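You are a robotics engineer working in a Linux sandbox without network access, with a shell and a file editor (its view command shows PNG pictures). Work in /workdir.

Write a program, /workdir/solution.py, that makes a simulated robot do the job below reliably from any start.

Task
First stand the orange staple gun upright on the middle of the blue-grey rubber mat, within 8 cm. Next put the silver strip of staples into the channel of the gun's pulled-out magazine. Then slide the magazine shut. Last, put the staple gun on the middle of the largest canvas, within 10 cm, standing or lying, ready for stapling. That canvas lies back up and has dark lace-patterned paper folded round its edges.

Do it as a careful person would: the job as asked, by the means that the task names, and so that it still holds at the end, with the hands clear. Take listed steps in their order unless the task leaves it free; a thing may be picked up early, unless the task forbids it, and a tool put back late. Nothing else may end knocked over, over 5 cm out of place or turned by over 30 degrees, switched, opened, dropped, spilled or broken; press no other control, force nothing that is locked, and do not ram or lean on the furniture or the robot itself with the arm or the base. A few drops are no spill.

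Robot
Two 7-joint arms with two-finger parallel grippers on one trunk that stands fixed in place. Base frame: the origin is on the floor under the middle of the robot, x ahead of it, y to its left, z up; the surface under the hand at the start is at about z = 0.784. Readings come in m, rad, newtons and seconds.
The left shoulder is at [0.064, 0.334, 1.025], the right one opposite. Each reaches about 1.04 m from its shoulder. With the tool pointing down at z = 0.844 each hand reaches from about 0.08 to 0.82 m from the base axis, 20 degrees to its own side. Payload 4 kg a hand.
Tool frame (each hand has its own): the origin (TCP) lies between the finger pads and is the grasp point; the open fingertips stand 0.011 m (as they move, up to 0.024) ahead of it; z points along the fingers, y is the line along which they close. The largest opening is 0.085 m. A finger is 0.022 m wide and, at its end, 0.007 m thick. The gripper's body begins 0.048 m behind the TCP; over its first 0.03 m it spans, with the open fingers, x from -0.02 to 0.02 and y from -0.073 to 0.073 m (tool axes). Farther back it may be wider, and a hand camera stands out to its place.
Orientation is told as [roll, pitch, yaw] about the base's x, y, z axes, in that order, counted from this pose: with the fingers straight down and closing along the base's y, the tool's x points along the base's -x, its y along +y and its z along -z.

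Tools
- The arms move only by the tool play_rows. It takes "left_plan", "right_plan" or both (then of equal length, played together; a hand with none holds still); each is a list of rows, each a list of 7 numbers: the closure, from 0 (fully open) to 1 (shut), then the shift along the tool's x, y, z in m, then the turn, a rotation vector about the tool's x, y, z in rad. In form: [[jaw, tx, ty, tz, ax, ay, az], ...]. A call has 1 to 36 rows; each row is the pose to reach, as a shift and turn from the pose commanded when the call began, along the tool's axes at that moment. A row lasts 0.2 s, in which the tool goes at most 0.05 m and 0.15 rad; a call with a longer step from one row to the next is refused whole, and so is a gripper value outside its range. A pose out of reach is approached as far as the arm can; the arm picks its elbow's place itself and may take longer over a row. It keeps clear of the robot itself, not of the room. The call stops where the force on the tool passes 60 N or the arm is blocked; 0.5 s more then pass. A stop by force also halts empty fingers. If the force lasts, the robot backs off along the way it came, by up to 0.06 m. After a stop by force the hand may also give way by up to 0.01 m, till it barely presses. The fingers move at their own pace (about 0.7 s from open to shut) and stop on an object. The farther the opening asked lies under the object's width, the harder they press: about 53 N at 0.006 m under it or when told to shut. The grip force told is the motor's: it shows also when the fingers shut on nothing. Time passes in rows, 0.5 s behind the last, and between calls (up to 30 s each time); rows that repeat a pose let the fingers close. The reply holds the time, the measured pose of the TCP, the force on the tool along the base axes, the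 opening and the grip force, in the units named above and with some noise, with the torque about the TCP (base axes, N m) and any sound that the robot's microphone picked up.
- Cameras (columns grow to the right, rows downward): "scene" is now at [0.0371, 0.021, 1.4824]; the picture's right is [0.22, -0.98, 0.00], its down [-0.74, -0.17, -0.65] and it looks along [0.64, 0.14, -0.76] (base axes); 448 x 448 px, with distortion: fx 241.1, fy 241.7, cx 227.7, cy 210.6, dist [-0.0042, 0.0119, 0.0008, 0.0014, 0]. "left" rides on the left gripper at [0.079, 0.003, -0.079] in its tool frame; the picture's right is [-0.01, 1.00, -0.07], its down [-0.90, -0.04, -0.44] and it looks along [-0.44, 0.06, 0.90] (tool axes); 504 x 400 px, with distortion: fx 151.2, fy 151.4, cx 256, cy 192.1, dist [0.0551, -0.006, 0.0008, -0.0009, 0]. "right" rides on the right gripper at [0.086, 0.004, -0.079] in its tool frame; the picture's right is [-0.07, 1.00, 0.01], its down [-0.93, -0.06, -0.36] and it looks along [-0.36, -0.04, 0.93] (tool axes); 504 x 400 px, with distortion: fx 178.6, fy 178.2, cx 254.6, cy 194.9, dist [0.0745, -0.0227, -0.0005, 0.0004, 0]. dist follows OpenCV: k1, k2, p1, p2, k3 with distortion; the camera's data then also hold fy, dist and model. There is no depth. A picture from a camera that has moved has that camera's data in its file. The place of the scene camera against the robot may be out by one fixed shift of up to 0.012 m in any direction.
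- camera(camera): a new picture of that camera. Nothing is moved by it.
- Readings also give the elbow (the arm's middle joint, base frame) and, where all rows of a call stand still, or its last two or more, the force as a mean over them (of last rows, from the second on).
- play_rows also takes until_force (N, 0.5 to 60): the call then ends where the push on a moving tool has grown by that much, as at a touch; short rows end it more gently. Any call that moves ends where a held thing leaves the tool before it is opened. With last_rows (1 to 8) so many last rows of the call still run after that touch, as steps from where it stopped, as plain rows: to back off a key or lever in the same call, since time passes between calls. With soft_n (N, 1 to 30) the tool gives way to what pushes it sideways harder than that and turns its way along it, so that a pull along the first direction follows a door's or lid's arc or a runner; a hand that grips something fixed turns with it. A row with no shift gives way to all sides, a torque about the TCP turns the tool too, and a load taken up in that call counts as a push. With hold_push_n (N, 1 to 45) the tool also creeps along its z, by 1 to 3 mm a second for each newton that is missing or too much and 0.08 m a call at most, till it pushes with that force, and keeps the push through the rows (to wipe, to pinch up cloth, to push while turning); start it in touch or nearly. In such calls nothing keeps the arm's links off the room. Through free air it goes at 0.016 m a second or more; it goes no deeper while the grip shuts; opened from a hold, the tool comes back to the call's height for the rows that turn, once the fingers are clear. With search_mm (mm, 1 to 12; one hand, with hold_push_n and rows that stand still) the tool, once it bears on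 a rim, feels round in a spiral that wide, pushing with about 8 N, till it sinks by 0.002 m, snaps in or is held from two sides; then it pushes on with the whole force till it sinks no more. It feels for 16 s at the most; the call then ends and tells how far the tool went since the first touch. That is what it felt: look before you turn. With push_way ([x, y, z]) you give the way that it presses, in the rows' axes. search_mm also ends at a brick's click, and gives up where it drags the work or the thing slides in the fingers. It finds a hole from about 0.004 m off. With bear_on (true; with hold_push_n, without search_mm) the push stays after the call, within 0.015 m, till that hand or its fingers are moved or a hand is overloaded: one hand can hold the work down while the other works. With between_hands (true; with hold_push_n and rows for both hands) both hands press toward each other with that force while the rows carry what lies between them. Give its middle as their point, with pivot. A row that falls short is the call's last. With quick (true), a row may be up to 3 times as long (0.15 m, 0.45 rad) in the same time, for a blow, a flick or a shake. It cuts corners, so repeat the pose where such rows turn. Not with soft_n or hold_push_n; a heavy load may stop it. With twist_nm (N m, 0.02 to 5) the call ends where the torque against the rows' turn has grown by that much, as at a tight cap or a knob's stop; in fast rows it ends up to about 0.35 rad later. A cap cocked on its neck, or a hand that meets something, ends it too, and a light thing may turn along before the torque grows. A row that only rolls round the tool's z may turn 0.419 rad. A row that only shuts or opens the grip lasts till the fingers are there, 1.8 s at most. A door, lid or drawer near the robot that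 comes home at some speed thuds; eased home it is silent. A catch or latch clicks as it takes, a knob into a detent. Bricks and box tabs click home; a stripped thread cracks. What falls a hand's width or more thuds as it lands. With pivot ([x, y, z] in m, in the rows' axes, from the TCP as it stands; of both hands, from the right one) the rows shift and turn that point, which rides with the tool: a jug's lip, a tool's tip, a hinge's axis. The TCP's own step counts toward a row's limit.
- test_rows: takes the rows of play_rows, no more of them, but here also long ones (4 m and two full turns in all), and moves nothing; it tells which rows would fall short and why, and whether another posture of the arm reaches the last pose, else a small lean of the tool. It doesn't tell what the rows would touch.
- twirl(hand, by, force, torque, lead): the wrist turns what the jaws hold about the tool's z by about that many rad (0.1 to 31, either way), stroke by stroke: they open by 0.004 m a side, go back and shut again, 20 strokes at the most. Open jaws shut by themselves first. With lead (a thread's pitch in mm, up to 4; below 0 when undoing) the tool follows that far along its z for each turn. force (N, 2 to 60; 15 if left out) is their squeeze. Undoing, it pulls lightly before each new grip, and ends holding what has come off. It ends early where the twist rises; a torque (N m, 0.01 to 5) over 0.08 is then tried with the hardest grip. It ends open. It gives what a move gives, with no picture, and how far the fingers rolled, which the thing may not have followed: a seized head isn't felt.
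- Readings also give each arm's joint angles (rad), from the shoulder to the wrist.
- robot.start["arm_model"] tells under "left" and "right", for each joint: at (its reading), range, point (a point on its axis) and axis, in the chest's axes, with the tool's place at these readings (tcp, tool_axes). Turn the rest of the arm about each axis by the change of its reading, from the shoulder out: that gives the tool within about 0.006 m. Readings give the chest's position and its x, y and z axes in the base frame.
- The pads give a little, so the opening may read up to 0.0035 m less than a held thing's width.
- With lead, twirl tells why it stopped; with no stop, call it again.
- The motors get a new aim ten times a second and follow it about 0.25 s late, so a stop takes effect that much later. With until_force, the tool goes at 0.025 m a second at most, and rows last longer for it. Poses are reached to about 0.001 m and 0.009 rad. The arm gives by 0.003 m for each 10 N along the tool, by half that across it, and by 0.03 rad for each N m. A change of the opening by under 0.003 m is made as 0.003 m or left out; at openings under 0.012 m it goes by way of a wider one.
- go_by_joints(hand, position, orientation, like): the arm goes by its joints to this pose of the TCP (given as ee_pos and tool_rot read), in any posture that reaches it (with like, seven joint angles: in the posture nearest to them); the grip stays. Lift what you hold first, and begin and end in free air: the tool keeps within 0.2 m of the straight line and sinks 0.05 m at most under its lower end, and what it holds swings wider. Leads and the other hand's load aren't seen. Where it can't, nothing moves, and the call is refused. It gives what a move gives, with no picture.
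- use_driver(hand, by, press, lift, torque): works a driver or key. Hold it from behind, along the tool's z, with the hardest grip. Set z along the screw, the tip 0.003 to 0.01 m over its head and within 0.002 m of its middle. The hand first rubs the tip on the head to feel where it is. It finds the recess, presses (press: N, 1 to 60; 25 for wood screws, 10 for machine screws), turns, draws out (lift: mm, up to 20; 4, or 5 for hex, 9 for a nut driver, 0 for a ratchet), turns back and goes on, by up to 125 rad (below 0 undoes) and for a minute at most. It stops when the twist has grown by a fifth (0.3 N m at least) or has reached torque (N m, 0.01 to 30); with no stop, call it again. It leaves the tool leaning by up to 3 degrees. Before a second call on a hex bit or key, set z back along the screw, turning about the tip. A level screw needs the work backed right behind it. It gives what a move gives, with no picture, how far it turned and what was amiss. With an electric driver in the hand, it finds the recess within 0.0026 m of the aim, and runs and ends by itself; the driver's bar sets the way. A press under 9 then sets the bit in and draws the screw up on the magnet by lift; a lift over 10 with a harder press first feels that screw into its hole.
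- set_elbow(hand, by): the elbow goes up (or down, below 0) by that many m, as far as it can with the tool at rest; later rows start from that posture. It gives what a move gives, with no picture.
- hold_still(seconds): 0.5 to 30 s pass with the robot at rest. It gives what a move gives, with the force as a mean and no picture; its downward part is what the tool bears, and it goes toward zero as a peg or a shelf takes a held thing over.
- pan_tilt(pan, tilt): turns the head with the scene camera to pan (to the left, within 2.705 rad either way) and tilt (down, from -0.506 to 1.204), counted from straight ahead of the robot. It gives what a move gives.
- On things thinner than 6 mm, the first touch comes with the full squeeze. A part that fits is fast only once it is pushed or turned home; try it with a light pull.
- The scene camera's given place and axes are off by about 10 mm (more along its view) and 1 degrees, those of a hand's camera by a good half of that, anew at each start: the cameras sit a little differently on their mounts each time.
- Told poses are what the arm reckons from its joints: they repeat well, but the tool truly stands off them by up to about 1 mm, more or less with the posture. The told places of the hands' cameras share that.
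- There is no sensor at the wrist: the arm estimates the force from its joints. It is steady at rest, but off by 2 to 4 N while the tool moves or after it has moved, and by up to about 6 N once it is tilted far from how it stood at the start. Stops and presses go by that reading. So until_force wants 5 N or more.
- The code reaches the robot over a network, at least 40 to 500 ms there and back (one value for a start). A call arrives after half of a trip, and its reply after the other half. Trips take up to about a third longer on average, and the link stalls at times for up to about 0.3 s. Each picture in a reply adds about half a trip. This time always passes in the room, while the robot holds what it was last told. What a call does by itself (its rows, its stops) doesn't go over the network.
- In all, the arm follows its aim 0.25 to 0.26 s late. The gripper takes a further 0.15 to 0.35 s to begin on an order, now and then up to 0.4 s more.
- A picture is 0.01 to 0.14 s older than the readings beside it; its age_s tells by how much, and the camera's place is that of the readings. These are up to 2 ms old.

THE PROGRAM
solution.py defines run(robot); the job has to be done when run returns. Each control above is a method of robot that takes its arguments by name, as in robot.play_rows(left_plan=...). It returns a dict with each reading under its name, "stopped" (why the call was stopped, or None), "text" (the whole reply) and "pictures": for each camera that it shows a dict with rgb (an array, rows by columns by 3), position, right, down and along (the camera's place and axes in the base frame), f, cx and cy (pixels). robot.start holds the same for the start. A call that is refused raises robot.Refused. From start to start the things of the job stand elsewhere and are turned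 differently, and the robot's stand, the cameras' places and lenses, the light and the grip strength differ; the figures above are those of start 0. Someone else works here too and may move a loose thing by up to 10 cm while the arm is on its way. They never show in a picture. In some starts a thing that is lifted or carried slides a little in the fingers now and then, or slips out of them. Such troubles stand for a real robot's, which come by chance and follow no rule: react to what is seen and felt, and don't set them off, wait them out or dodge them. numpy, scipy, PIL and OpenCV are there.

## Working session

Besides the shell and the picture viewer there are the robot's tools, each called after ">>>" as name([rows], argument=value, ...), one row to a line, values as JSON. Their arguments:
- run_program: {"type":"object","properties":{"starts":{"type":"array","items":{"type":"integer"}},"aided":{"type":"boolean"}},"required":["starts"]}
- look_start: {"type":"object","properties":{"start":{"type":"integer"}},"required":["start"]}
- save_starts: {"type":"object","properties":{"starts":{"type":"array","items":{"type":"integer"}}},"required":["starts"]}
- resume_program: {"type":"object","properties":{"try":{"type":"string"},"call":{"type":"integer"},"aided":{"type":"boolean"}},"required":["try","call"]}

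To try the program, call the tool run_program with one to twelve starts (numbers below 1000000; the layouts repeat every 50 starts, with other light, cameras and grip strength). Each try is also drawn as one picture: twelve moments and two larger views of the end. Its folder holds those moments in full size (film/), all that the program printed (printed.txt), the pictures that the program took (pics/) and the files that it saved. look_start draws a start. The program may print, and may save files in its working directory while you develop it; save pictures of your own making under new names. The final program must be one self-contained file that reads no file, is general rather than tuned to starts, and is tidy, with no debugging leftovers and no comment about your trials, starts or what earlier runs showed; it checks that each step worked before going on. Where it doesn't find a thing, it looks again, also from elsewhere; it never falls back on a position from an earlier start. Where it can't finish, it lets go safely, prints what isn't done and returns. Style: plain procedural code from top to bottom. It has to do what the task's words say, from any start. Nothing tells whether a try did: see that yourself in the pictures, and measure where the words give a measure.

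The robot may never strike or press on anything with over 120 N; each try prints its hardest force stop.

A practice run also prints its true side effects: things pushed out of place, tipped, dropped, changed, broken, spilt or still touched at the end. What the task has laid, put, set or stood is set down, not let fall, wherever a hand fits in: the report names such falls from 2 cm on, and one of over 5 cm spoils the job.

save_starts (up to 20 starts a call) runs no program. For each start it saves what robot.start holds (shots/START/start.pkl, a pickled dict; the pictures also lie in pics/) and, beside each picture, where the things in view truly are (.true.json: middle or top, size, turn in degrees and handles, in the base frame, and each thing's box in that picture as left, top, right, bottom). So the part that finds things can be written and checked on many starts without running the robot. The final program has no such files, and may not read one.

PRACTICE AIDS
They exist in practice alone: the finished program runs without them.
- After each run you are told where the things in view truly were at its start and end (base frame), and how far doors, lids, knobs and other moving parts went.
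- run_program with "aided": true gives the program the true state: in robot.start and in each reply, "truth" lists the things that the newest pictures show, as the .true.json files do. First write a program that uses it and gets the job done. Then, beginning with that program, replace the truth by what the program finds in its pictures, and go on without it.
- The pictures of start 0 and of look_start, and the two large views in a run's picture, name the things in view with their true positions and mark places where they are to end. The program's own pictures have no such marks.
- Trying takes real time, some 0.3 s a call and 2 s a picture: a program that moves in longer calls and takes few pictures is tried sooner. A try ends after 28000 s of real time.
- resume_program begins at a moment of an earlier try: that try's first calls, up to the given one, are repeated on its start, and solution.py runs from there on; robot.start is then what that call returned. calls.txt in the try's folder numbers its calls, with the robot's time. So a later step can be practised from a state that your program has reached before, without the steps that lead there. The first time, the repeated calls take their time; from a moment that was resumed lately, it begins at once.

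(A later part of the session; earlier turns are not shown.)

View /workdir/v/a.png

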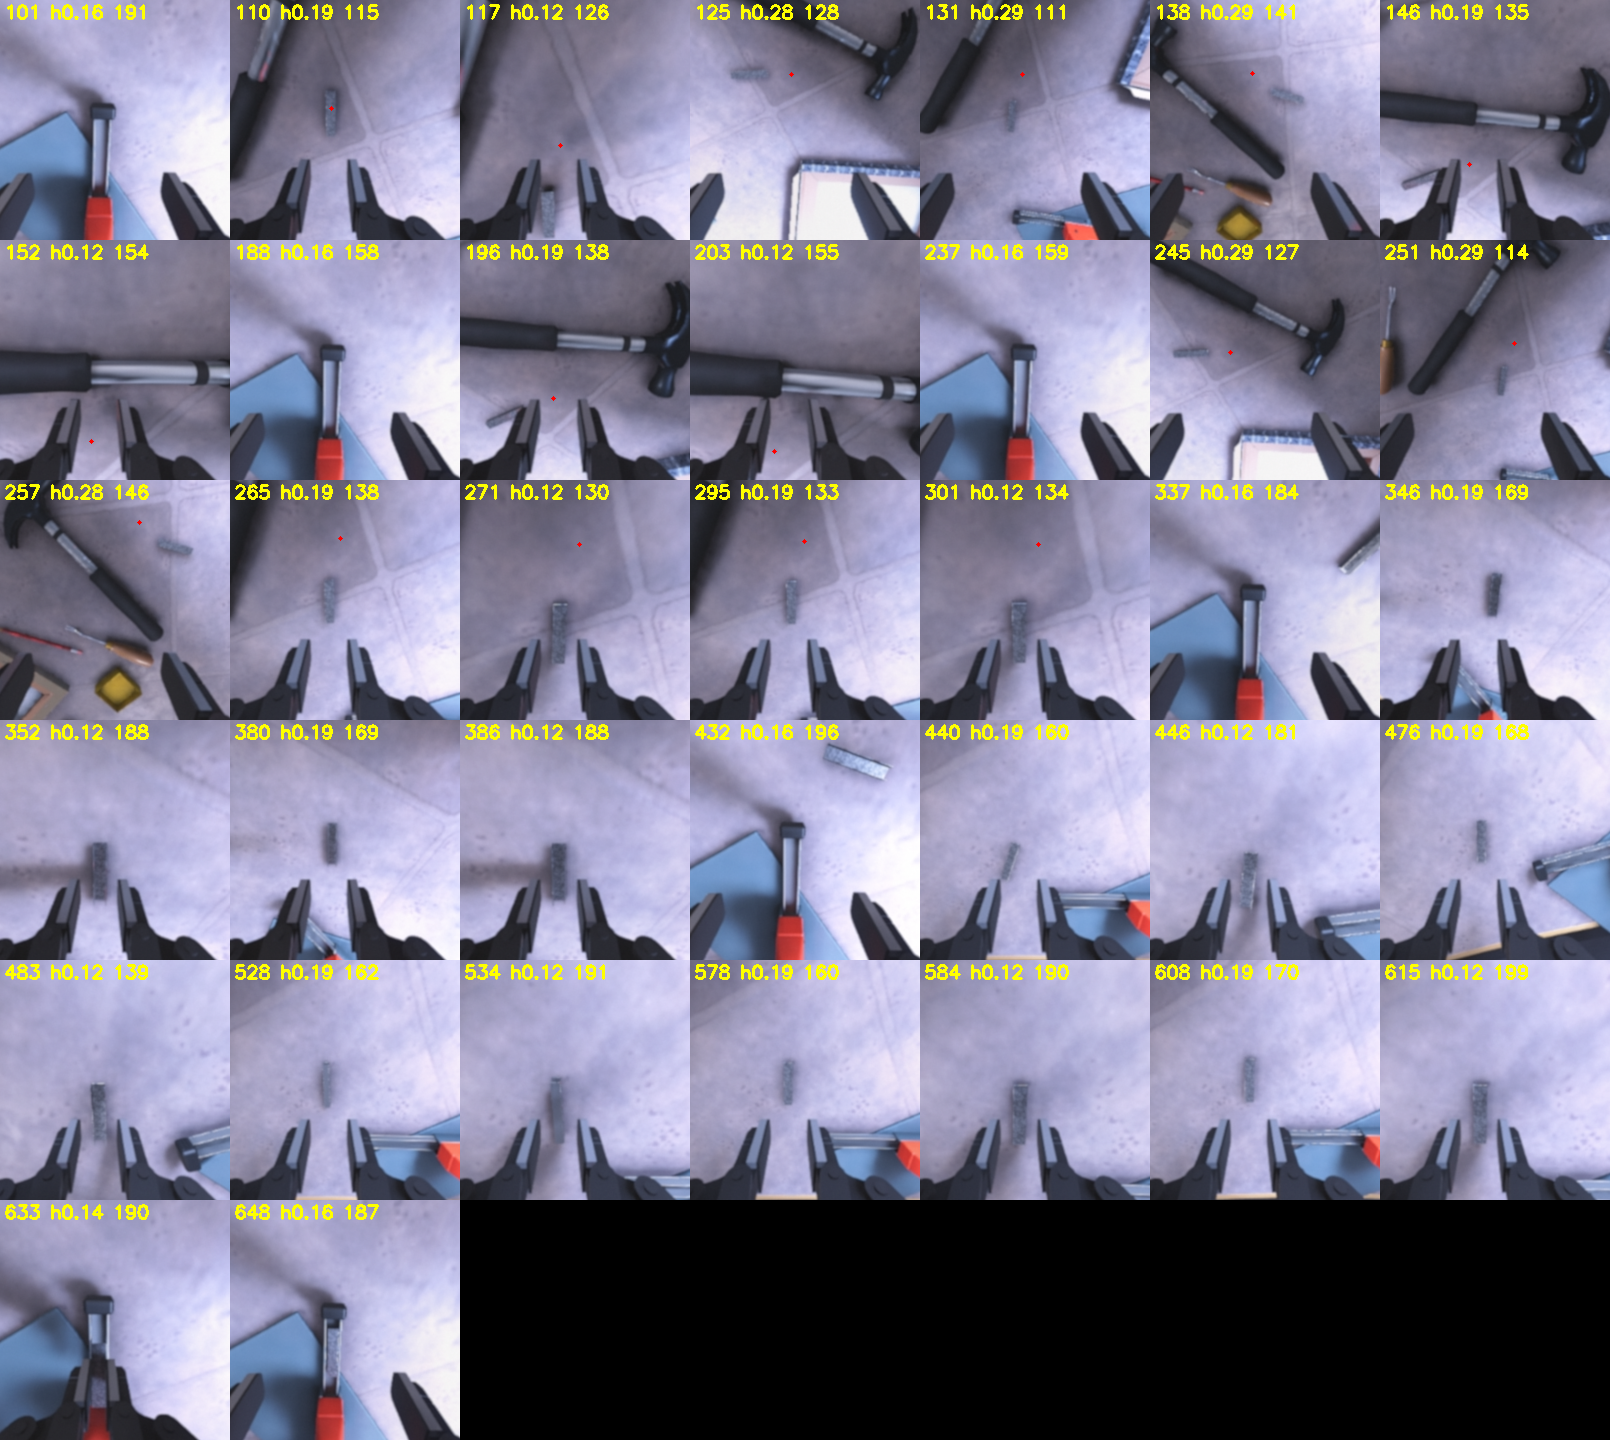

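```bash
cd /workdir; cat p1.py
```

```text
# ---------------------------------------------------------------- finding the gun
# A gun pose is (origin, frame): the middle of its sole, and as columns the directions
# to its rear, to its side and to its top. Outlines are (rearward, upward, half thickness).

BODY = np.array([(-65, 17, 13), (93, 17, 13), (94, 36, 13), (86, 51, 13), (70, 68, 11.5), (50, 82, 10), (25, 97, 8),
                 (0, 108.5, 7), (-23, 115, 7), (-59, 117, 10), (-72, 116, 11), (-86, 109, 11), (-94, 59, 13.5),
                 (-73, 54.5, 13.5)]) / 1000
HOLE = np.array([(-52, 58, 13), (-40, 47, 13), (53, 46.5, 13), (50, 54, 9), (41, 61, 10), (19, 74, 11), (-2, 83, 10),
                 (-15, 87, 9), (-40, 88, 10), (-48, 83, 13)]) / 1000
LEVER = np.array([(-57, 117, 10), (-34, 135, 10), (8, 146, 10), (63, 151, 10), (97, 146, 10), (92, 131, 10),
                  (60, 134, 10), (10, 128, 10), (-25, 115, 10)]) / 1000
NOSE = np.array([(-92, 2, 12), (-62, 2, 12), (-72, 53, 12), (-94, 57, 12)]) / 1000
MAGAZINE = np.array([(90, 0, 10), (188, 0, 10), (191, 0, 13), (204, 0, 13), (204, 22, 13), (191, 22, 13),
                     (188, 12, 10), (90, 12, 10)]) / 1000
HEAD = BODY[-5:]
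GUN_MIDDLE = np.array([0.0, 0.0, 0.0595])


def faces(outline):
    return np.array([outline[:, [0, 2, 1]] * [1, side, 1] for side in (1, -1)])


def prism(view, pose, outlines):
    """Mask of a slab of the gun whose faces have these outlines."""
    mask = np.zeros(view["free"].shape, np.uint8)
    rings = [np.round(np.clip(project(view, at(pose, faces(o))), -3000, 3000) * 8).astype(np.int32) for o in outlines]
    for side in (0, 1):
        cv2.fillPoly(mask, [ring[side] for ring in rings], 1, shift=3)
    for a, b in rings:
        for quad in np.stack([a, np.roll(a, 1, 0), np.roll(b, 1, 0), b], 1):
            cv2.fillPoly(mask, [quad], 1, shift=3)
    return mask > 0


def signed_distance(mask):
    inside, outside = (cv2.distanceTransform(m.astype(np.uint8), cv2.DIST_L2, 5) for m in (mask, ~mask))
    return np.clip(np.where(mask, 0.5 - inside, outside - 0.5), -300, 300)


def read(image, pixels):
    return map_coordinates(image, [pixels[..., 1], pixels[..., 0]], order=1, mode="nearest")


def mark_orange(view):
    """Adds the orange patches of the picture to the view."""
    rgb = blur(view["rgb"].astype(np.float32), 0.7)
    red, green = rgb[..., 0] + 10, rgb[..., 1] + 10
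    cast = np.clip(np.median(red / green), 0.8, 1.2)
    excess = red - np.minimum(green * cast, 265)
    share = excess / red
    near, about = (cv2.dilate(excess, np.ones((n, n))) for n in (5, 41))
    mask = (share > 0.14) & (excess > 0.4 * about) | (red > 230) & (red - green > 30) & (excess > 20)
    mask = mask & (excess > 0.45 * near) | (share > 0.5) & (excess > 30) & (excess > 0.25 * about)
    _, labels = cv2.connectedComponents(mask.astype(np.uint8), connectivity=4)
    strong = np.bincount(labels.ravel(), ((share > 0.36) & (excess > 45) & mask).ravel())
    view["patches"] = labels * (strong > 3 + 0.03 * np.bincount(labels.ravel()))[labels]
    view["orange"] = view["patches"] > 0
    view["to_orange"] = blur(signed_distance(view["orange"]), 0.8)
    view["clear"] = (view["free"] > 0) & ((rgb[..., 0] < 240) | view["orange"])


def gun_shape(view, pose):
    """Where the gun would show orange."""
    shape = prism(view, pose, [BODY, HOLE])
    eye = within(pose, view["pos"])
    if eye[2] > 0.12:
        shape &= ~prism(view, pose, [LEVER])
    if eye[0] < -0.095:
        shape = shape & ~prism(view, pose, [NOSE]) | prism(view, pose, [HEAD])
    return shape


def gun_match(view, pose):
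    """Overlap, 0 to 1, of the gun in this pose with the orange patches that it touches."""
    shape, clear = gun_shape(view, pose), view["clear"]
    touched = np.bincount(view["patches"][shape], minlength=view["patches"].max() + 1) > 0
    orange = touched[view["patches"]] & view["orange"]
    return np.count_nonzero(shape & orange & clear) / (np.count_nonzero((shape | orange) & clear) + 20)


def fit_gun(view, guess, leeway, pivot=GUN_MIDDLE):
    """Fits the gun's silhouette. leeway: how far it may shift along, and turn about, its own axes."""
    rings = [ring for outline in (BODY, HOLE) for ring in faces(outline)]
    rim = np.concatenate([np.linspace(a, b, int(norm(a - b) / 0.004) + 1, endpoint=False)
                          for ring in rings for a, b in zip(ring, np.roll(ring, 1, 0))]
                         + [faces(BODY)[0] * [1, k, 1] for k in np.linspace(-0.7, 0.7, 7)])
    inner = np.pad(shrink(view["clear"], 5)[3:-3, 3:-3], 3).astype(np.float32)

    def pose(x):
        frame = guess[1] @ turn(x[3:])
        return at(guess, pivot + x[:3]) - frame @ pivot, frame

    def misfit(change):
        gaps = read(view["to_orange"], project(view, at(pose(x + change), rim[used])))
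        return np.r_[weight * gaps, (x + change) / leeway]

    x = np.zeros(6)
    for scale in (30, 15, 8, 4, 2, 1.5, 1.5):
        cover = cv2.blur(gun_shape(view, pose(x)).astype(np.float32), (3, 3))
        pixels = project(view, at(pose(x), rim))
        used = (np.abs(read(cover, pixels) - 0.55) < 0.38) & (read(inner, pixels) > 0.9)
        if used.sum() < 10:
            break
        weight = 0.5 / np.sqrt(scale) / np.hypot(1, (read(view["to_orange"], pixels[used]) / scale) ** 2)
        x = x + least_squares(misfit, np.zeros(6), x_scale=[0.01] * 3 + [0.1] * 3, max_nfev=6).x
    return pose(x), gun_match(view, pose(x))


def stands(pose):
    return pose[1][2, 2] > 0.9


def fit_resting_gun(view, guess):
    """Fits a gun that stays on the table. A guess that matches clearly better than the fit is kept."""
    standing, lying = [0.05, 0.05, 0.002, 0.01, 0.01, 0.3], [0.05, 0.004, 0.05, 0.05, 0.5, 0.04]
    fitted = fit_gun(view, guess, standing if stands(guess) else lying)
    return max(fitted, (guess, gun_match(view, guess) - 0.02), key=lambda fit: fit[1])


def orange_patches(view, least):
    """The pixels of the largest orange patches, the largest first."""
    sizes = np.bincount(view["patches"].ravel())
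    return [np.argwhere(view["patches"] == label)[::3, ::-1]
            for label in 1 + np.argsort(-sizes[1:])[:3] if sizes[label] >= least]


def search_gun(view, table):
    """The gun as it lies or stands in a picture from above, and how well that matches."""
    guesses = []
    for pixels in orange_patches(view, 60):
        area = np.maximum(-rays(view, pixels)[:, 2], 0.3) ** -3.0
        for side in (1, -1, 0):
            if side:
                middle = np.average(on_level(view, pixels, table + 0.016), 0, area)
            else:
                middle = on_level(view, pixels.mean(0), table + 0.063)
            for angle in np.radians(np.arange(0, 360, 20)):
                frame = axes(side * np.cross(heading(angle), Z) if side else Z, heading(angle))
                pose = middle - frame @ [-0.01, 0, 0.058], frame
                guesses.append((gun_match(view, pose), side, pose))
    guesses.sort(key=lambda g: -g[0])
    fits = [fit_resting_gun(view, g[2]) for side in (1, -1, 0) for g in [g for g in guesses if g[1] == side][:3]]
    return max(fits, key=lambda fit: fit[1], default=(None, 0.0))
```

```bash
cd /workdir; cat p2.py
```

```text
# ---------------------------------------------------------------- finding the mat, the canvas and the strip
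# Edges are (half length, half width, 1 or -1 as the colour gets warmer or cooler outward).
# Warmth is a weighted sum of the logarithms of red, green and blue.

MAT = SimpleNamespace(name="mat", height=0.006, edges=[(0.155, 0.075, 1)], warmth=[1.0, 0.0, -1.0], least=0.48)
CANVAS = SimpleNamespace(name="canvas", height=0.014, edges=[(0.113, 0.113, 1), (0.147, 0.147, -1)],
                         warmth=[1.9, -2.2, 0.0], least=0.42)
WALL_TOP = 0.011
CHANNEL_END = 0.192
STRIP_HEIGHT = 0.008


def slopes(image):
    return [cv2.Sobel(image, -1, dx, 1 - dx, scale=1 / 8) for dx in (1, 0)]


def line_kernel(size, step, start, end):
    """Filter that averages along a line whose ends are given from the kernel's middle."""
    kernel = np.zeros((size, size), np.uint8)
    a, b = (tuple(int(round(16 * (k / step + size // 2))) for k in p[:2]) for p in (start, end))
    cv2.line(kernel, a, b, 255, 1, cv2.LINE_AA, 4)
    return kernel.astype(np.float32) / kernel.sum()


def sides(half_length, half_width, angle):
    """(outward normal, start, end) of a rectangle's sides about its middle, the long ones first."""
    a, b = heading(angle), heading(angle + np.pi / 2)
    return [(s * n, s * n * out - along, s * n * out + along)
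            for n, out, along in ((b, half_width, a * half_length), (a, half_length, b * half_width)) for s in (1, -1)]


def correlate(image, kernel):
    return cv2.filter2D(image.astype(np.float32), -1, kernel.astype(np.float32), borderType=cv2.BORDER_CONSTANT)


def edge_directions(image, sigma):
    """The image's slopes, each about 1 long where there is an edge at all."""
    slope = np.array(slopes(blur(image, sigma)))
    return slope / np.hypot(norm(slope, axis=0), 0.015)


def either_way(v):
    """A level direction with its angle doubled, which is the same for its opposite."""
    return [v[0] ** 2 - v[1] ** 2, 2 * v[0] * v[1]]


def find_rectangle(views, thing, centre, reach):
    """The likeliest place of the mat or the canvas within reach of centre, as (middle, angle, score)."""
    step = 0.004
    radius = max(np.hypot(a, b) for a, b, _ in thing.edges) + 3 * step
    grid = level_grid(centre, reach + radius, step)
    total, count = 0.0, 0.0
    for view in views:
        colour, seen = sample(view, blur(log_colour(view), 1.0), grid)
        seen = shrink(seen & (sample(view, view["to_orange"], grid)[0] > 0), 5)
        warmer, brighter = edge_directions(colour @ thing.warmth, 1.2), edge_directions(colour.mean(-1), 0.8)
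        total = total + seen * np.array([*2 * warmer, *either_way(brighter)]) / 3
        count = count + seen
    field = total / np.maximum(count, 1)
    allowed = (norm(grid - centre, axis=-1) < reach).astype(np.uint8)
    best = (centre, 0.0, -1.0)
    for angle in np.radians(np.arange(0, 180, 2)):
        lines = [([*sign * n[:2], *either_way(n)], norm(p - q), line_kernel(2 * int(radius / step) + 1, step, p, q))
                 for a, b, sign in thing.edges for n, p, q in sides(a, b, angle)]
        score = sum(correlate(field[k], sum(way[k] * length * line for way, length, line in lines)) for k in range(4))
        _, top, _, (col, row) = cv2.minMaxLoc(score / sum(line[1] for line in lines), allowed)
        best = max(best, (grid[row, col], angle, top), key=lambda found: found[2])
    return best


def sharp_edges(views, grid):
    """On a level grid: the strength (xx, xy, yy) of sharp edges, where it is coloured, and where no view sees it."""
    step = norm(grid[0, 1] - grid[0, 0])
    total, weights = 0.0, 0.0
    for view in views:
        colour, seen = sample(view, log_colour(view), grid)
        grey, seen = colour.mean(-1), shrink(seen, 5)
        gx, gy = slopes((blur(grey, 0.0007 / step) - 0.9 * blur(grey, 0.0025 / step)) * 0.001 / step)
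        size = np.hypot(gx, gy)
        floor = max(0.008, 5 * np.median(size[seen])) if seen.any() else 1.0
        edges = np.array([gx * gx, gx * gy, gy * gy]) / (size ** 2 + floor ** 2)
        weight = seen * (0.25 / norm(grid - view["pos"], axis=-1)) ** 3
        coloured = np.ptp(colour - np.median(log_colour(view)[view["free"] > 0], 0), axis=-1) > 0.5
        total = total + weight * np.array([*edges, coloured])
        weights = weights + weight
    mean = total / (weights + 0.05)
    return mean[:3], mean[3], weights == 0


def strip_scores(edges, coloured, unseen, step, angle):
    """How much each place looks like a speckled grey bar of the strip's size that lies by itself at this angle."""
    a, b = heading(angle), heading(angle + np.pi / 2)
    across, lengthwise = (np.tensordot([n[0] ** 2, 2 * n[0] * n[1], n[1] ** 2], edges, 1) for n in (b, a))

    def mean_on(image, *lines):
        kernels = [line_kernel(2 * int(0.055 / step) + 1, 1000 * step, u0 * a + w0 * b, u1 * a + w1 * b)
                   for u0, w0, u1, w1 in lines]
        return correlate(image, np.mean(kernels, 0))

    flanks = mean_on(across, (-30, 5.6, 30, 5.6), (-30, -5.6, 30, -5.6))
    ends = np.minimum(*(mean_on(lengthwise, (u, -5.6, u, 5.6)) for u in (-30, 30)))
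    speckle = mean_on(lengthwise, *((-27, w, 27, w) for w in (-3, 0, 3)))
    streak = mean_on(across, (-27, 0, 27, 0))
    beyond = np.max([mean_on(across + 0.4 * unseen, (u, w, u + 16, w)) for u in (-52, 36) for w in (-5.6, 5.6)], 0)
    beside = mean_on(across + lengthwise, (-30, 18, 30, 18), (-30, -18, 30, -18))
    tint = mean_on(coloured, *((-27, w, 27, w) for w in (-4, 0, 4)))
    return 1.45 * flanks + 0.6 * ends + 1.5 * speckle - 0.9 * streak - 1.2 * beyond - 1.5 * beside - 1.5 * tint


def find_strips(views, centre, half, count=1):
    """The likeliest places of the strip about centre, each as (middle of its top, angle, score)."""
    step = 0.0012 if half > 0.1 else 0.0008
    angles = np.radians(np.arange(0, 180, 4 if half > 0.1 else 2))
    grid = level_grid(centre, half + 0.055, step)
    maps = sharp_edges(views, grid)
    scores = np.array([strip_scores(*maps, step, angle) for angle in angles])
    best = scores.max(0)
    best[np.abs(grid - centre).max(-1) > half] = -1
    found = []
    for _ in range(count):
        _, top, _, (col, row) = cv2.minMaxLoc(best)
        found.append((grid[row, col], angles[scores[:, row, col].argmax()], top))
        cv2.circle(best, (col, row), int(0.035 / step), -1, -1)
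    return found


def centre_lengthwise(view, middle, angle):
    """The strip's middle, slid along its length to where its outline fits best."""
    step = 0.0008
    grid = level_grid(middle, 0.075, step, angle)
    lengthwise, _, across = sharp_edges([view], grid)[0]
    outline = zip((across, across, lengthwise, lengthwise), sides(0.03, 0.0056, 0.0))
    score = sum(correlate(edges, line_kernel(101, step, start, end)) for edges, (_, start, end) in outline)
    row = len(grid) // 2
    return grid[row, (score[row] * (norm(grid[row] - middle, axis=1) < 0.019)).argmax()]


def in_glare(view, spot):
    """Whether the light's reflection washes out the table round a spot."""
    colour, seen = sample(view, view["rgb"], level_grid(spot, 0.035, 0.0025))
    return np.sum(seen & (colour.mean(-1) > 228)) > seen.sum() / 2


def without_magazine(view, gun):
    """The view with the pulled-out magazine painted over, as its edges are much like the strip's."""
    mask = ~shrink(~prism(view, gun, [MAGAZINE]), 3)
    return dict(view, rgb=cv2.inpaint(view["rgb"], mask.astype(np.uint8), 5, cv2.INPAINT_TELEA))


def band(view, pose, start, end, height, across):
    """Brightness on a level band along a pose's x: the rows run across it, the columns are 1 mm apart."""
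    u, w = np.meshgrid(np.arange(start, end, 0.001), across)
    return sample(view, log_colour(view).mean(-1), at(pose, np.stack([u, w, 0 * u + height], -1)))


def centre_on_channel(view, gun, reach, swing):
    """The gun's pose, shifted and swung so that the bright wall tops and the dark cap line up, and a score."""
    step = 0.0001
    across = np.arange(-300, 301) * step
    shifts = np.arange(-reach, reach, step)
    best = (gun, -9.0)
    for angle in np.arange(-swing, swing + 1e-4, 0.004):
        frame = axes(Z, turn(angle * Z) @ gun[1][:, 0])
        pose = at(gun, [0.17, 0, 0]) - 0.17 * frame[:, 0], frame
        grey, seen = band(view, pose, 0.112, 0.186, WALL_TOP, across)
        ridge = gaussian_filter(grey, (4, 1.5)) - gaussian_filter(grey, (15, 1.5))
        walls = (np.tanh(ridge / 0.12) * seen).sum(1) / (seen.sum(1) + 8)
        grey, seen = band(view, pose, 0.193, 0.202, 0.02, across)
        cap = (np.tanh(gaussian_filter(grey, (5, 1), (1, 0)) / 0.02) * seen).mean(1)
        score = sum(np.interp(shifts + side * 0.0078, across, walls)
                    + 0.5 * side * np.interp(shifts + side * 0.0117, across, cap) for side in (1, -1))
        if score.max() > best[1]:
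            best = (pose[0] + shifts[score.argmax()] * frame[:, 1], frame), score.max()
    return best


def channel_end(view, gun):
    """How far behind the gun's middle the bright wall tops end at the cap."""
    across = np.arange(-0.02, 0.0201, 0.0005)
    grey, _ = band(view, gun, 0.095, 0.21, 0.02, across)
    ridge = np.tanh((gaussian_filter(grey, (0.8, 1)) - gaussian_filter(grey, (3, 1))) / 0.12)
    walls = sum(ridge[np.abs(across - side * 0.00725) < 0.001].max(0) for side in (1, -1))
    return 0.095 + 0.001 * np.cumsum(walls - 0.75).argmax()


def speckle_in_channel(view, gun):
    """How speckled the channel's middle is from wall to wall: staples are, its bare floor is not."""
    grey, _ = band(view, gun, 0.118, 0.184, WALL_TOP, np.arange(-0.004, 0.0041, 0.0005))
    fine = gaussian_filter(grey, (1, 0.5)) - gaussian_filter(grey, (1, 2.5))
    return min(np.median(np.abs(half)) for half in np.array_split(fine, 2))


def find_clutter(views, centre):
    """Points about centre where the views show something that is unlike the table top."""
    grid = level_grid(centre, 0.3, 0.005)
    votes, count = 0, 0
    for view in views:
        colour, seen = sample(view, blur(log_colour(view), 1.5), grid)
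        if seen.any():
            change = colour - np.median(colour[seen], 0)
            votes = votes + (seen & ((change.mean(-1) < -0.6) | (np.ptp(change, axis=-1) > 0.6)))
            count = count + seen
    return grid[shrink(votes > 0.6 * count, 2)]
```

```bash
cd /workdir; wc p3.py; sed -n 1,330p p3.py
```

```text
  862  4824 37737 p3.py


# ---------------------------------------------------------------- moving and looking
# rig holds the robot, its newest readings, and all that has been found out so far.
# A posture is (position, axes, joint angles).

FINGERTIP = 0.024
UPPER_ARM, FOREARM, HAND = 0.42, 0.314, 0.31
LOADED_REACH = 0.942
SHOULDER = np.array([0.064, -0.334, 1.025])
LEFT_SHOULDER = SHOULDER * [1, -1, 1]
TRUNK = np.array([-0.19, 0.0, 0.0])
HOME = {"left": ([0.33, 0.52, 1.02], axes(-Z, X), [0.6, 0.07, 0.0, 1.88, 0.0, 1.2, 0.6]),
        "right": ([0.42, -0.34, 1.02], axes(-Z, X), [0.0, 0.16, 0.0, 1.77, 0.0, 1.21, 0.0])}
OUT_OF_SIDE_GRIP = [([0.7, -0.2, 1.1], axes(X, [0, -0.91, 0.42]), [0.39, 0.55, 0.02, 2.15, -0.4, -1.15, -0.98]),
                    ([0.65, -0.34, 1.08], axes([1, 0, -1], [1, -1, 1]), [-0.07, 0.21, -0.05, 1.81, 0.0, 0.33, -0.56])]
ELBOW_OUT = ([0.5, -0.36, 1.05], axes(-Z, Y), [-0.8, 0.65, -1.34, 1.43, 0.63, 1.55, 1.07])


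class Setback(Exception):
    """A step didn't work out."""


def require(condition, complaint):
    if not condition:
        raise Setback(complaint)


def hand(rig, side):
    tool = Rotation.from_euler("xyz", rig.now[side + "_tool_rot"]).as_matrix() @ DOWN
    return np.array(rig.now[side + "_ee_pos"]), tool


def note_strip_under_hand(rig):
    """Keeps in mind where the strip left the fingers; from now on it may lie on any face."""
    position, tool = hand(rig, "left")
    rig.strip = flat(position) + (rig.table + STRIP_HEIGHT) * Z, unit(flat(tool[:, 0]))
    rig.face_in_doubt = True


def play(rig, side, shift=0 * Z, spin=0 * Z, step=0.04, **stop):
    """Shifts and turns a hand along the base's axes. Returns why it was stopped, or None."""
    count = min(36, 1 + int(max(norm(shift) / step, norm(spin) / 0.13)))
    whole = (np.array([shift, spin]) @ hand(rig, side)[1]).ravel()
    rows = [[rig.jaw[side]] + (whole * k / count).tolist() for k in range(1, count + 1)]
    rig.now = rig.robot.play_rows(**{side + "_plan": rows}, **stop)
    if rig.trail[side] and (rig.now[side + "_opening"] < 0.004 or "left the tool" in str(rig.now["stopped"])):
        rig.trail[side] = []
        if side == "left":
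            note_strip_under_hand(rig)
        raise Setback(f"the {side} hand lost its hold")
    return rig.now["stopped"]


def move(rig, side, position, tool, step=0.04, slack=0.012):
    """Goes straight to a pose through free air, rolling the way round that the wrist allows."""
    here, now = hand(rig, side)
    spin = turn_of(tool @ now.T)
    roll = spin @ now[:, 2] * (1 if side == "left" else -1)
    if abs(roll) > max(0.5, 0.9 * norm(spin)) and abs(rig.now[side + "_joint angles"][6] + roll) > np.pi + 0.1:
        spin *= 1 - 2 * np.pi / norm(spin)
    if rig.trail[side]:
        rig.trail[side].append((here, now))
    for share in ([1.0] if norm(spin) < 4.5 else [0.5, 0.5]):
        stopped = play(rig, side, share * (position - here), share * spin, step)
        require(not stopped, f"the {side} hand ran into something")
    here, now = hand(rig, side)
    require(max(norm(position - here), 0.15 * norm(turn_of(tool @ now.T))) < slack, f"the {side} hand fell short")


def settle(rig, side, position, tool):
    """Goes to a pose as exactly as the arm can. Part of each miss is chance, so only part is made up for."""
    move(rig, side, position, tool, step=0.01)
    for _ in range(4):
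        here, now = hand(rig, side)
        if norm(position - here) < 0.0004 and norm(turn_of(tool @ now.T)) < 0.008:
            break
        play(rig, side, 0.6 * (position - here), 0.6 * turn_of(tool @ now.T))


def touch(rig, side, shift, force, step):
    """Moves by shift until something is in the way, and returns whether it was. A touch has to be felt twice."""
    goal = hand(rig, side)[0] + shift
    left_to_go = np.inf
    for _ in range(8):
        stopped = play(rig, side, goal - hand(rig, side)[0], step=step, until_force=force)
        if not stopped:
            return False
        require("blocked" not in stopped, f"the {side} arm is blocked")
        before, left_to_go = left_to_go, (goal - hand(rig, side)[0]) @ unit(shift)
        if before - left_to_go < 0.0012:
            break
    return True


def rise(rig, side):
    """Lifts a hand above all that stands on the table."""
    lack = rig.table + 0.21 - hand(rig, side)[0][2]
    if lack > 0.005:
        play(rig, side, lack * Z)


def travel(rig, side, position, tool):
    """Goes up, across and down to a pose."""
    rise(rig, side)
    move(rig, side, position + max(0.0, rig.table + 0.21 - position[2]) * Z, tool)
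    move(rig, side, position, tool)


def by_joints(rig, side, position, tool, joints):
    """Goes to a posture. Where the robot finds no way there, it is asked to search once more."""
    angles = Rotation.from_matrix(tool @ DOWN).as_euler("xyz")
    order = dict(hand=side, position=np.array(position).tolist(), orientation=angles.tolist(), like=joints)
    try:
        rig.now = rig.robot.go_by_joints(**order)
    except rig.robot.Refused:
        rig.now = rig.robot.go_by_joints(**order)
    require(not rig.now["stopped"], f"the {side} arm ran into something")


def swing_from_trunk(position, tool):
    """The turn of a level hand about its fingers that takes its wrist away from the trunk."""
    return np.copysign(0.15, np.cross(position - TRUNK, tool[:, 2])[2]) * Z


def leave_side_grip(rig):
    """Takes the level right hand up and over the gun. Where the trunk holds it down, the wrist is swung clear."""
    position, tool = hand(rig, "right")
    for spin in (swing_from_trunk(position, tool), 0.3 * np.cross(Z, tool[:, 2])):
        if hand(rig, "right")[0][2] < rig.table + 0.2:
            play(rig, "right", spin=spin)
            rise(rig, "right")
    (x, y, _), tool = hand(rig, "right")
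    move(rig, "right", np.array([np.clip(x, 0.35, 0.7), max(y, -0.02), rig.table + 0.28]), tool, slack=1)
    for posture in OUT_OF_SIDE_GRIP:
        by_joints(rig, "right", *posture)


def go_home(rig, side):
    rise(rig, side)
    position, tool = hand(rig, side)
    if side == "right" and tool[2, 2] > -0.6 and tool[2, 0] < 0.7:
        leave_side_grip(rig)
    elif side == "right" and tool[2, 2] > -0.6:
        by_joints(rig, side, *ELBOW_OUT)
    if norm(position - HOME[side][0]) > 0.005:
        by_joints(rig, side, *HOME[side])


def set_jaws(rig, side, closure):
    rig.jaw[side], rig.trail[side] = closure, []
    play(rig, side)


def grasp(rig, side):
    """Shuts the jaws and returns the width that they hold. From here on the hand's trail is kept."""
    set_jaws(rig, side, 1.0)
    require(rig.now[side + "_opening"] > 0.004, f"the {side} hand shut on nothing")
    rig.trail[side] = [hand(rig, side)]
    return rig.now[side + "_opening"]


def open_by(rig, side, spare):
    set_jaws(rig, side, max(0.0, 1 - (rig.now[side + "_opening"] + spare) / 0.085))


def release(rig, side, spare):
    """Opens the jaws by so much, and draws the hand straight back."""
    open_by(rig, side, spare)
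    play(rig, side, -0.06 * hand(rig, side)[1][:, 2], step=0.015)


def let_go(rig, side):
    """Takes what a hand holds back the way it came, sets it down, and takes the hand out of the way."""
    if rig.trail[side]:
        for pose in rig.trail[side][:0:-1]:
            move(rig, side, *pose, step=0.02, slack=1)
        touch(rig, side, -0.08 * Z, 7, 0.003)
        open_by(rig, side, 0.009)
    if hand(rig, side)[0][2] < rig.table + 0.17:
        release(rig, side, max(0.0, (0.02 if side == "left" else 0.046) - rig.now[side + "_opening"]))
    go_home(rig, side)


def picture(rig, side, shots=1):
    """The view of a hand's camera; the mean of several shots has less grain."""
    rig.now = rig.robot.hold_still(seconds=0.5)
    taken = [rig.robot.camera(camera=side)["pictures"][side] for _ in range(shots)]
    mean = np.mean([shot["rgb"] for shot in taken], 0).round()
    view = corrected(make_view(dict(taken[-1], rgb=mean)), rig.error[side])
    view["free"] = past_gripper(view, *hand(rig, side), rig.now[side + "_opening"])
    mark_orange(view)
    return view


def leaning(ahead, tilt):
    """A tool that points down, tilted by so many degrees toward ahead, where its camera is."""
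    return axes(np.sin(np.radians(tilt)) * ahead - np.cos(np.radians(tilt)) * Z, ahead)


def look_at(rig, side, spot, distance, facing, tilt, shots=1):
    """A hand's picture of a spot on the table, from a distance, facing and tilted by so many degrees."""
    tool = leaning(heading(np.radians(facing)), tilt)
    rig.jaw[side] = 0.0
    move(rig, side, flat(spot) + rig.table * Z - tool @ [0.08 - 0.14 * distance, 0, distance - 0.08], tool, slack=1)
    return picture(rig, side, shots)


# ---------------------------------------------------------------- finding the things

SURVEY = {"left": [((0.45, 0.12), 0.32, -80, 15), ((0.42, 0.30), 0.20, -80, 0), ((0.36, 0.25), 0.25, 0, -15),
                   ((0.58, 0.25), 0.28, 0, 30), ((0.45, 0.20), 0.20, 90, -10), ((0.42, 0.36), 0.28, 90, 20)],
          "right": [((0.52, -0.14), 0.30, 80, 20), ((0.61, -0.23), 0.30, 0, 30), ((0.47, -0.31), 0.20, 0, -15),
                    ((0.49, -0.17), 0.20, -60, -10), ((0.49, -0.23), 0.28, -80, 12)]}


def survey(rig):
    """Looks over the table with each hand, which also tells how its camera sits and how high the table is."""
    for side in HOME:
        by_joints(rig, side, *HOME[side])
    views, heights = [], []
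    for side, looks in SURVEY.items():
        taken = [look_at(rig, side, *look) for look in looks]
        error, height, agreeing = calibrate(taken, rig.table)
        require(agreeing > 40, f"the {side} camera shows too little of the table")
        rig.error[side] = rig.error[side] + error
        views += [corrected(view, error) for view in taken]
        heights.append(height)
        go_home(rig, side)
    rig.table, rig.views = np.mean(heights), views


def in_reach(spot):
    return np.clip(spot, [0.35, -0.5, 0], [1.0, 0.3, 2])


def find_gun(rig):
    """Looks for the gun where it was last seen, then all over the table. Returns the view that shows it."""
    last_seen = [at(rig.gun, GUN_MIDDLE)] if rig.gun else []
    looks = [(0.0, 0, 12), (-0.15, 70, 20), (0.0, -35, 30)]
    if rig.gun and stands(rig.gun):
        looks = looks[1:] + looks[:1]
    for spot in last_seen + [(0.5, -0.25, 0), (0.5, 0.1, 0), (0.8, 0.0, 0)]:
        for ahead, facing, tilt in looks:
            view = look_at(rig, "right", in_reach(spot) + ahead * X, 0.38, facing, tilt if spot[0] < 0.68 else 35)
            gun, match = search_gun(view, rig.table)
            if match > 0.74:
                rig.gun = gun
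                return view
            if match > 0.55:
                spot = at(gun, GUN_MIDDLE)
    raise Setback("the staple gun can't be found")


def find_flat_thing(rig, thing, x, views=()):
    """(middle, angle) of the mat or the canvas: from the views at hand, else from looks across the table at x."""
    for y, facing in product((0.0, -0.25, 0.25), (15, -25)):
        spot = np.array([x, y, rig.table + thing.height])
        if not views:
            spot = find_rectangle([look_at(rig, "right", spot, 0.42, facing, 35)], thing, spot, 0.3)[0]
            views = [look_at(rig, "right", in_reach(spot), 0.38, facing, 35)]
        middle, angle, score = find_rectangle(views, thing, spot, 0.3)
        if score > thing.least:
            return middle, angle
        views = ()
    raise Setback(f"the {thing.name} can't be found")


def follow(view, thing, place):
    """The place of the mat or the canvas, renewed if the view shows that it has been moved."""
    there, nearby = (find_rectangle([view], thing, place[0], reach) for reach in (0.01, 0.13))
    return nearby[:2] if nearby[2] > max(0.5, there[2] + 0.17) else place


def likely_strips(rig, views, centre, half):
    """(middle, direction, score) of what may be the strip within the left hand's reach, the likeliest first."""
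    found = find_strips(views, flat(centre) + (rig.table + STRIP_HEIGHT) * Z, half, 30)
    return [(middle, heading(angle), score) for middle, angle, score in found
            if score > 0.18 and middle[0] > 0.24 and norm(flat(middle - LEFT_SHOULDER)) < 0.7][:4]


# ---------------------------------------------------------------- carrying the gun
# A grip is the pose of the right tool in the gun's own axes.

THICKNESS = 0.025
BASE_HEIGHT = 0.046
HEAD_GRIP = np.array([-0.068, 0.0, 0.065]), axes([0.927, 0, -0.375], Z)
LEVER_FROM_FRONT = np.array([-0.022, 0.0, 0.131]), HEAD_GRIP[1]
LEVER_FROM_ABOVE = np.array([-0.002, 0.0, 0.136]), axes(-Z, -X)


def upright(origin, angle):
    return origin, axes(Z, heading(angle))


def upper_side(gun):
    return np.sign(gun[1][2, 1])


def gap(points, gun, start, end):
    """Least level distance from points to a stretch of the gun's length."""
    local = within((gun[0], axes(Z, gun[1][:, 0])), np.reshape(points, (-1, 3)))
    return np.hypot(local[:, 0] - np.clip(local[:, 0], start, end), local[:, 1]).min(initial=1.0)


def room_at_strip(gun, middle, way):
    """How far the left hand stays from the standing gun as it takes the strip with its camera toward way."""
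    side = np.cross(Z, way)
    body = middle + np.array([0.025 * side, -0.025 * side, -0.003 * way, 0.075 * way])
    tips = middle + np.array([0.02 * way, -0.02 * way, 0.015 * side, -0.015 * side])
    return min(gap(body, gun, -0.08, 0.1) - 0.06, gap(tips, gun, 0.0, 0.2) - 0.018)


def place_on_mat(rig):
    """A pose near the mat's middle, magazine to the left, that both arms reach and that leaves room round it."""
    middle, angle = rig.mat
    clutter = find_clutter(rig.views, middle + 0.1 * Y)
    clutter = clutter[norm(within(rig.gun, clutter) - [0.06, 0, 0.04], axis=1) > 0.19]

    def worth(gun):
        room = min(0.03, gap(clutter, gun, -0.1, 0.24) - 0.02)
        if rig.strip:
            room += min(0.025, max(room_at_strip(gun, rig.strip[0], sign * rig.strip[1]) for sign in (1, -1)))
        cramp = max(0, 0.067 - at(gun, [0, 0.323, 0])[0]) + max(0, 0.32 - norm(at(gun, [-0.4, 0, 0.19]) - SHOULDER))
        return 3 * room - 2 * cramp - 0.5 * norm(at(gun, [0.015, 0, 0]) - middle) - 0.06 * abs(gun[1][0, 0])

    offsets = [d for d in level_grid(0 * Z, 0.05, 0.01).reshape(-1, 3)
               if norm(d) < 0.051 and abs(d @ heading(angle + np.pi / 2)) < 0.045]
    return max((upright(middle + d, a) for d, a in product(offsets, np.radians(range(70, 101, 5)))), key=worth)
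```

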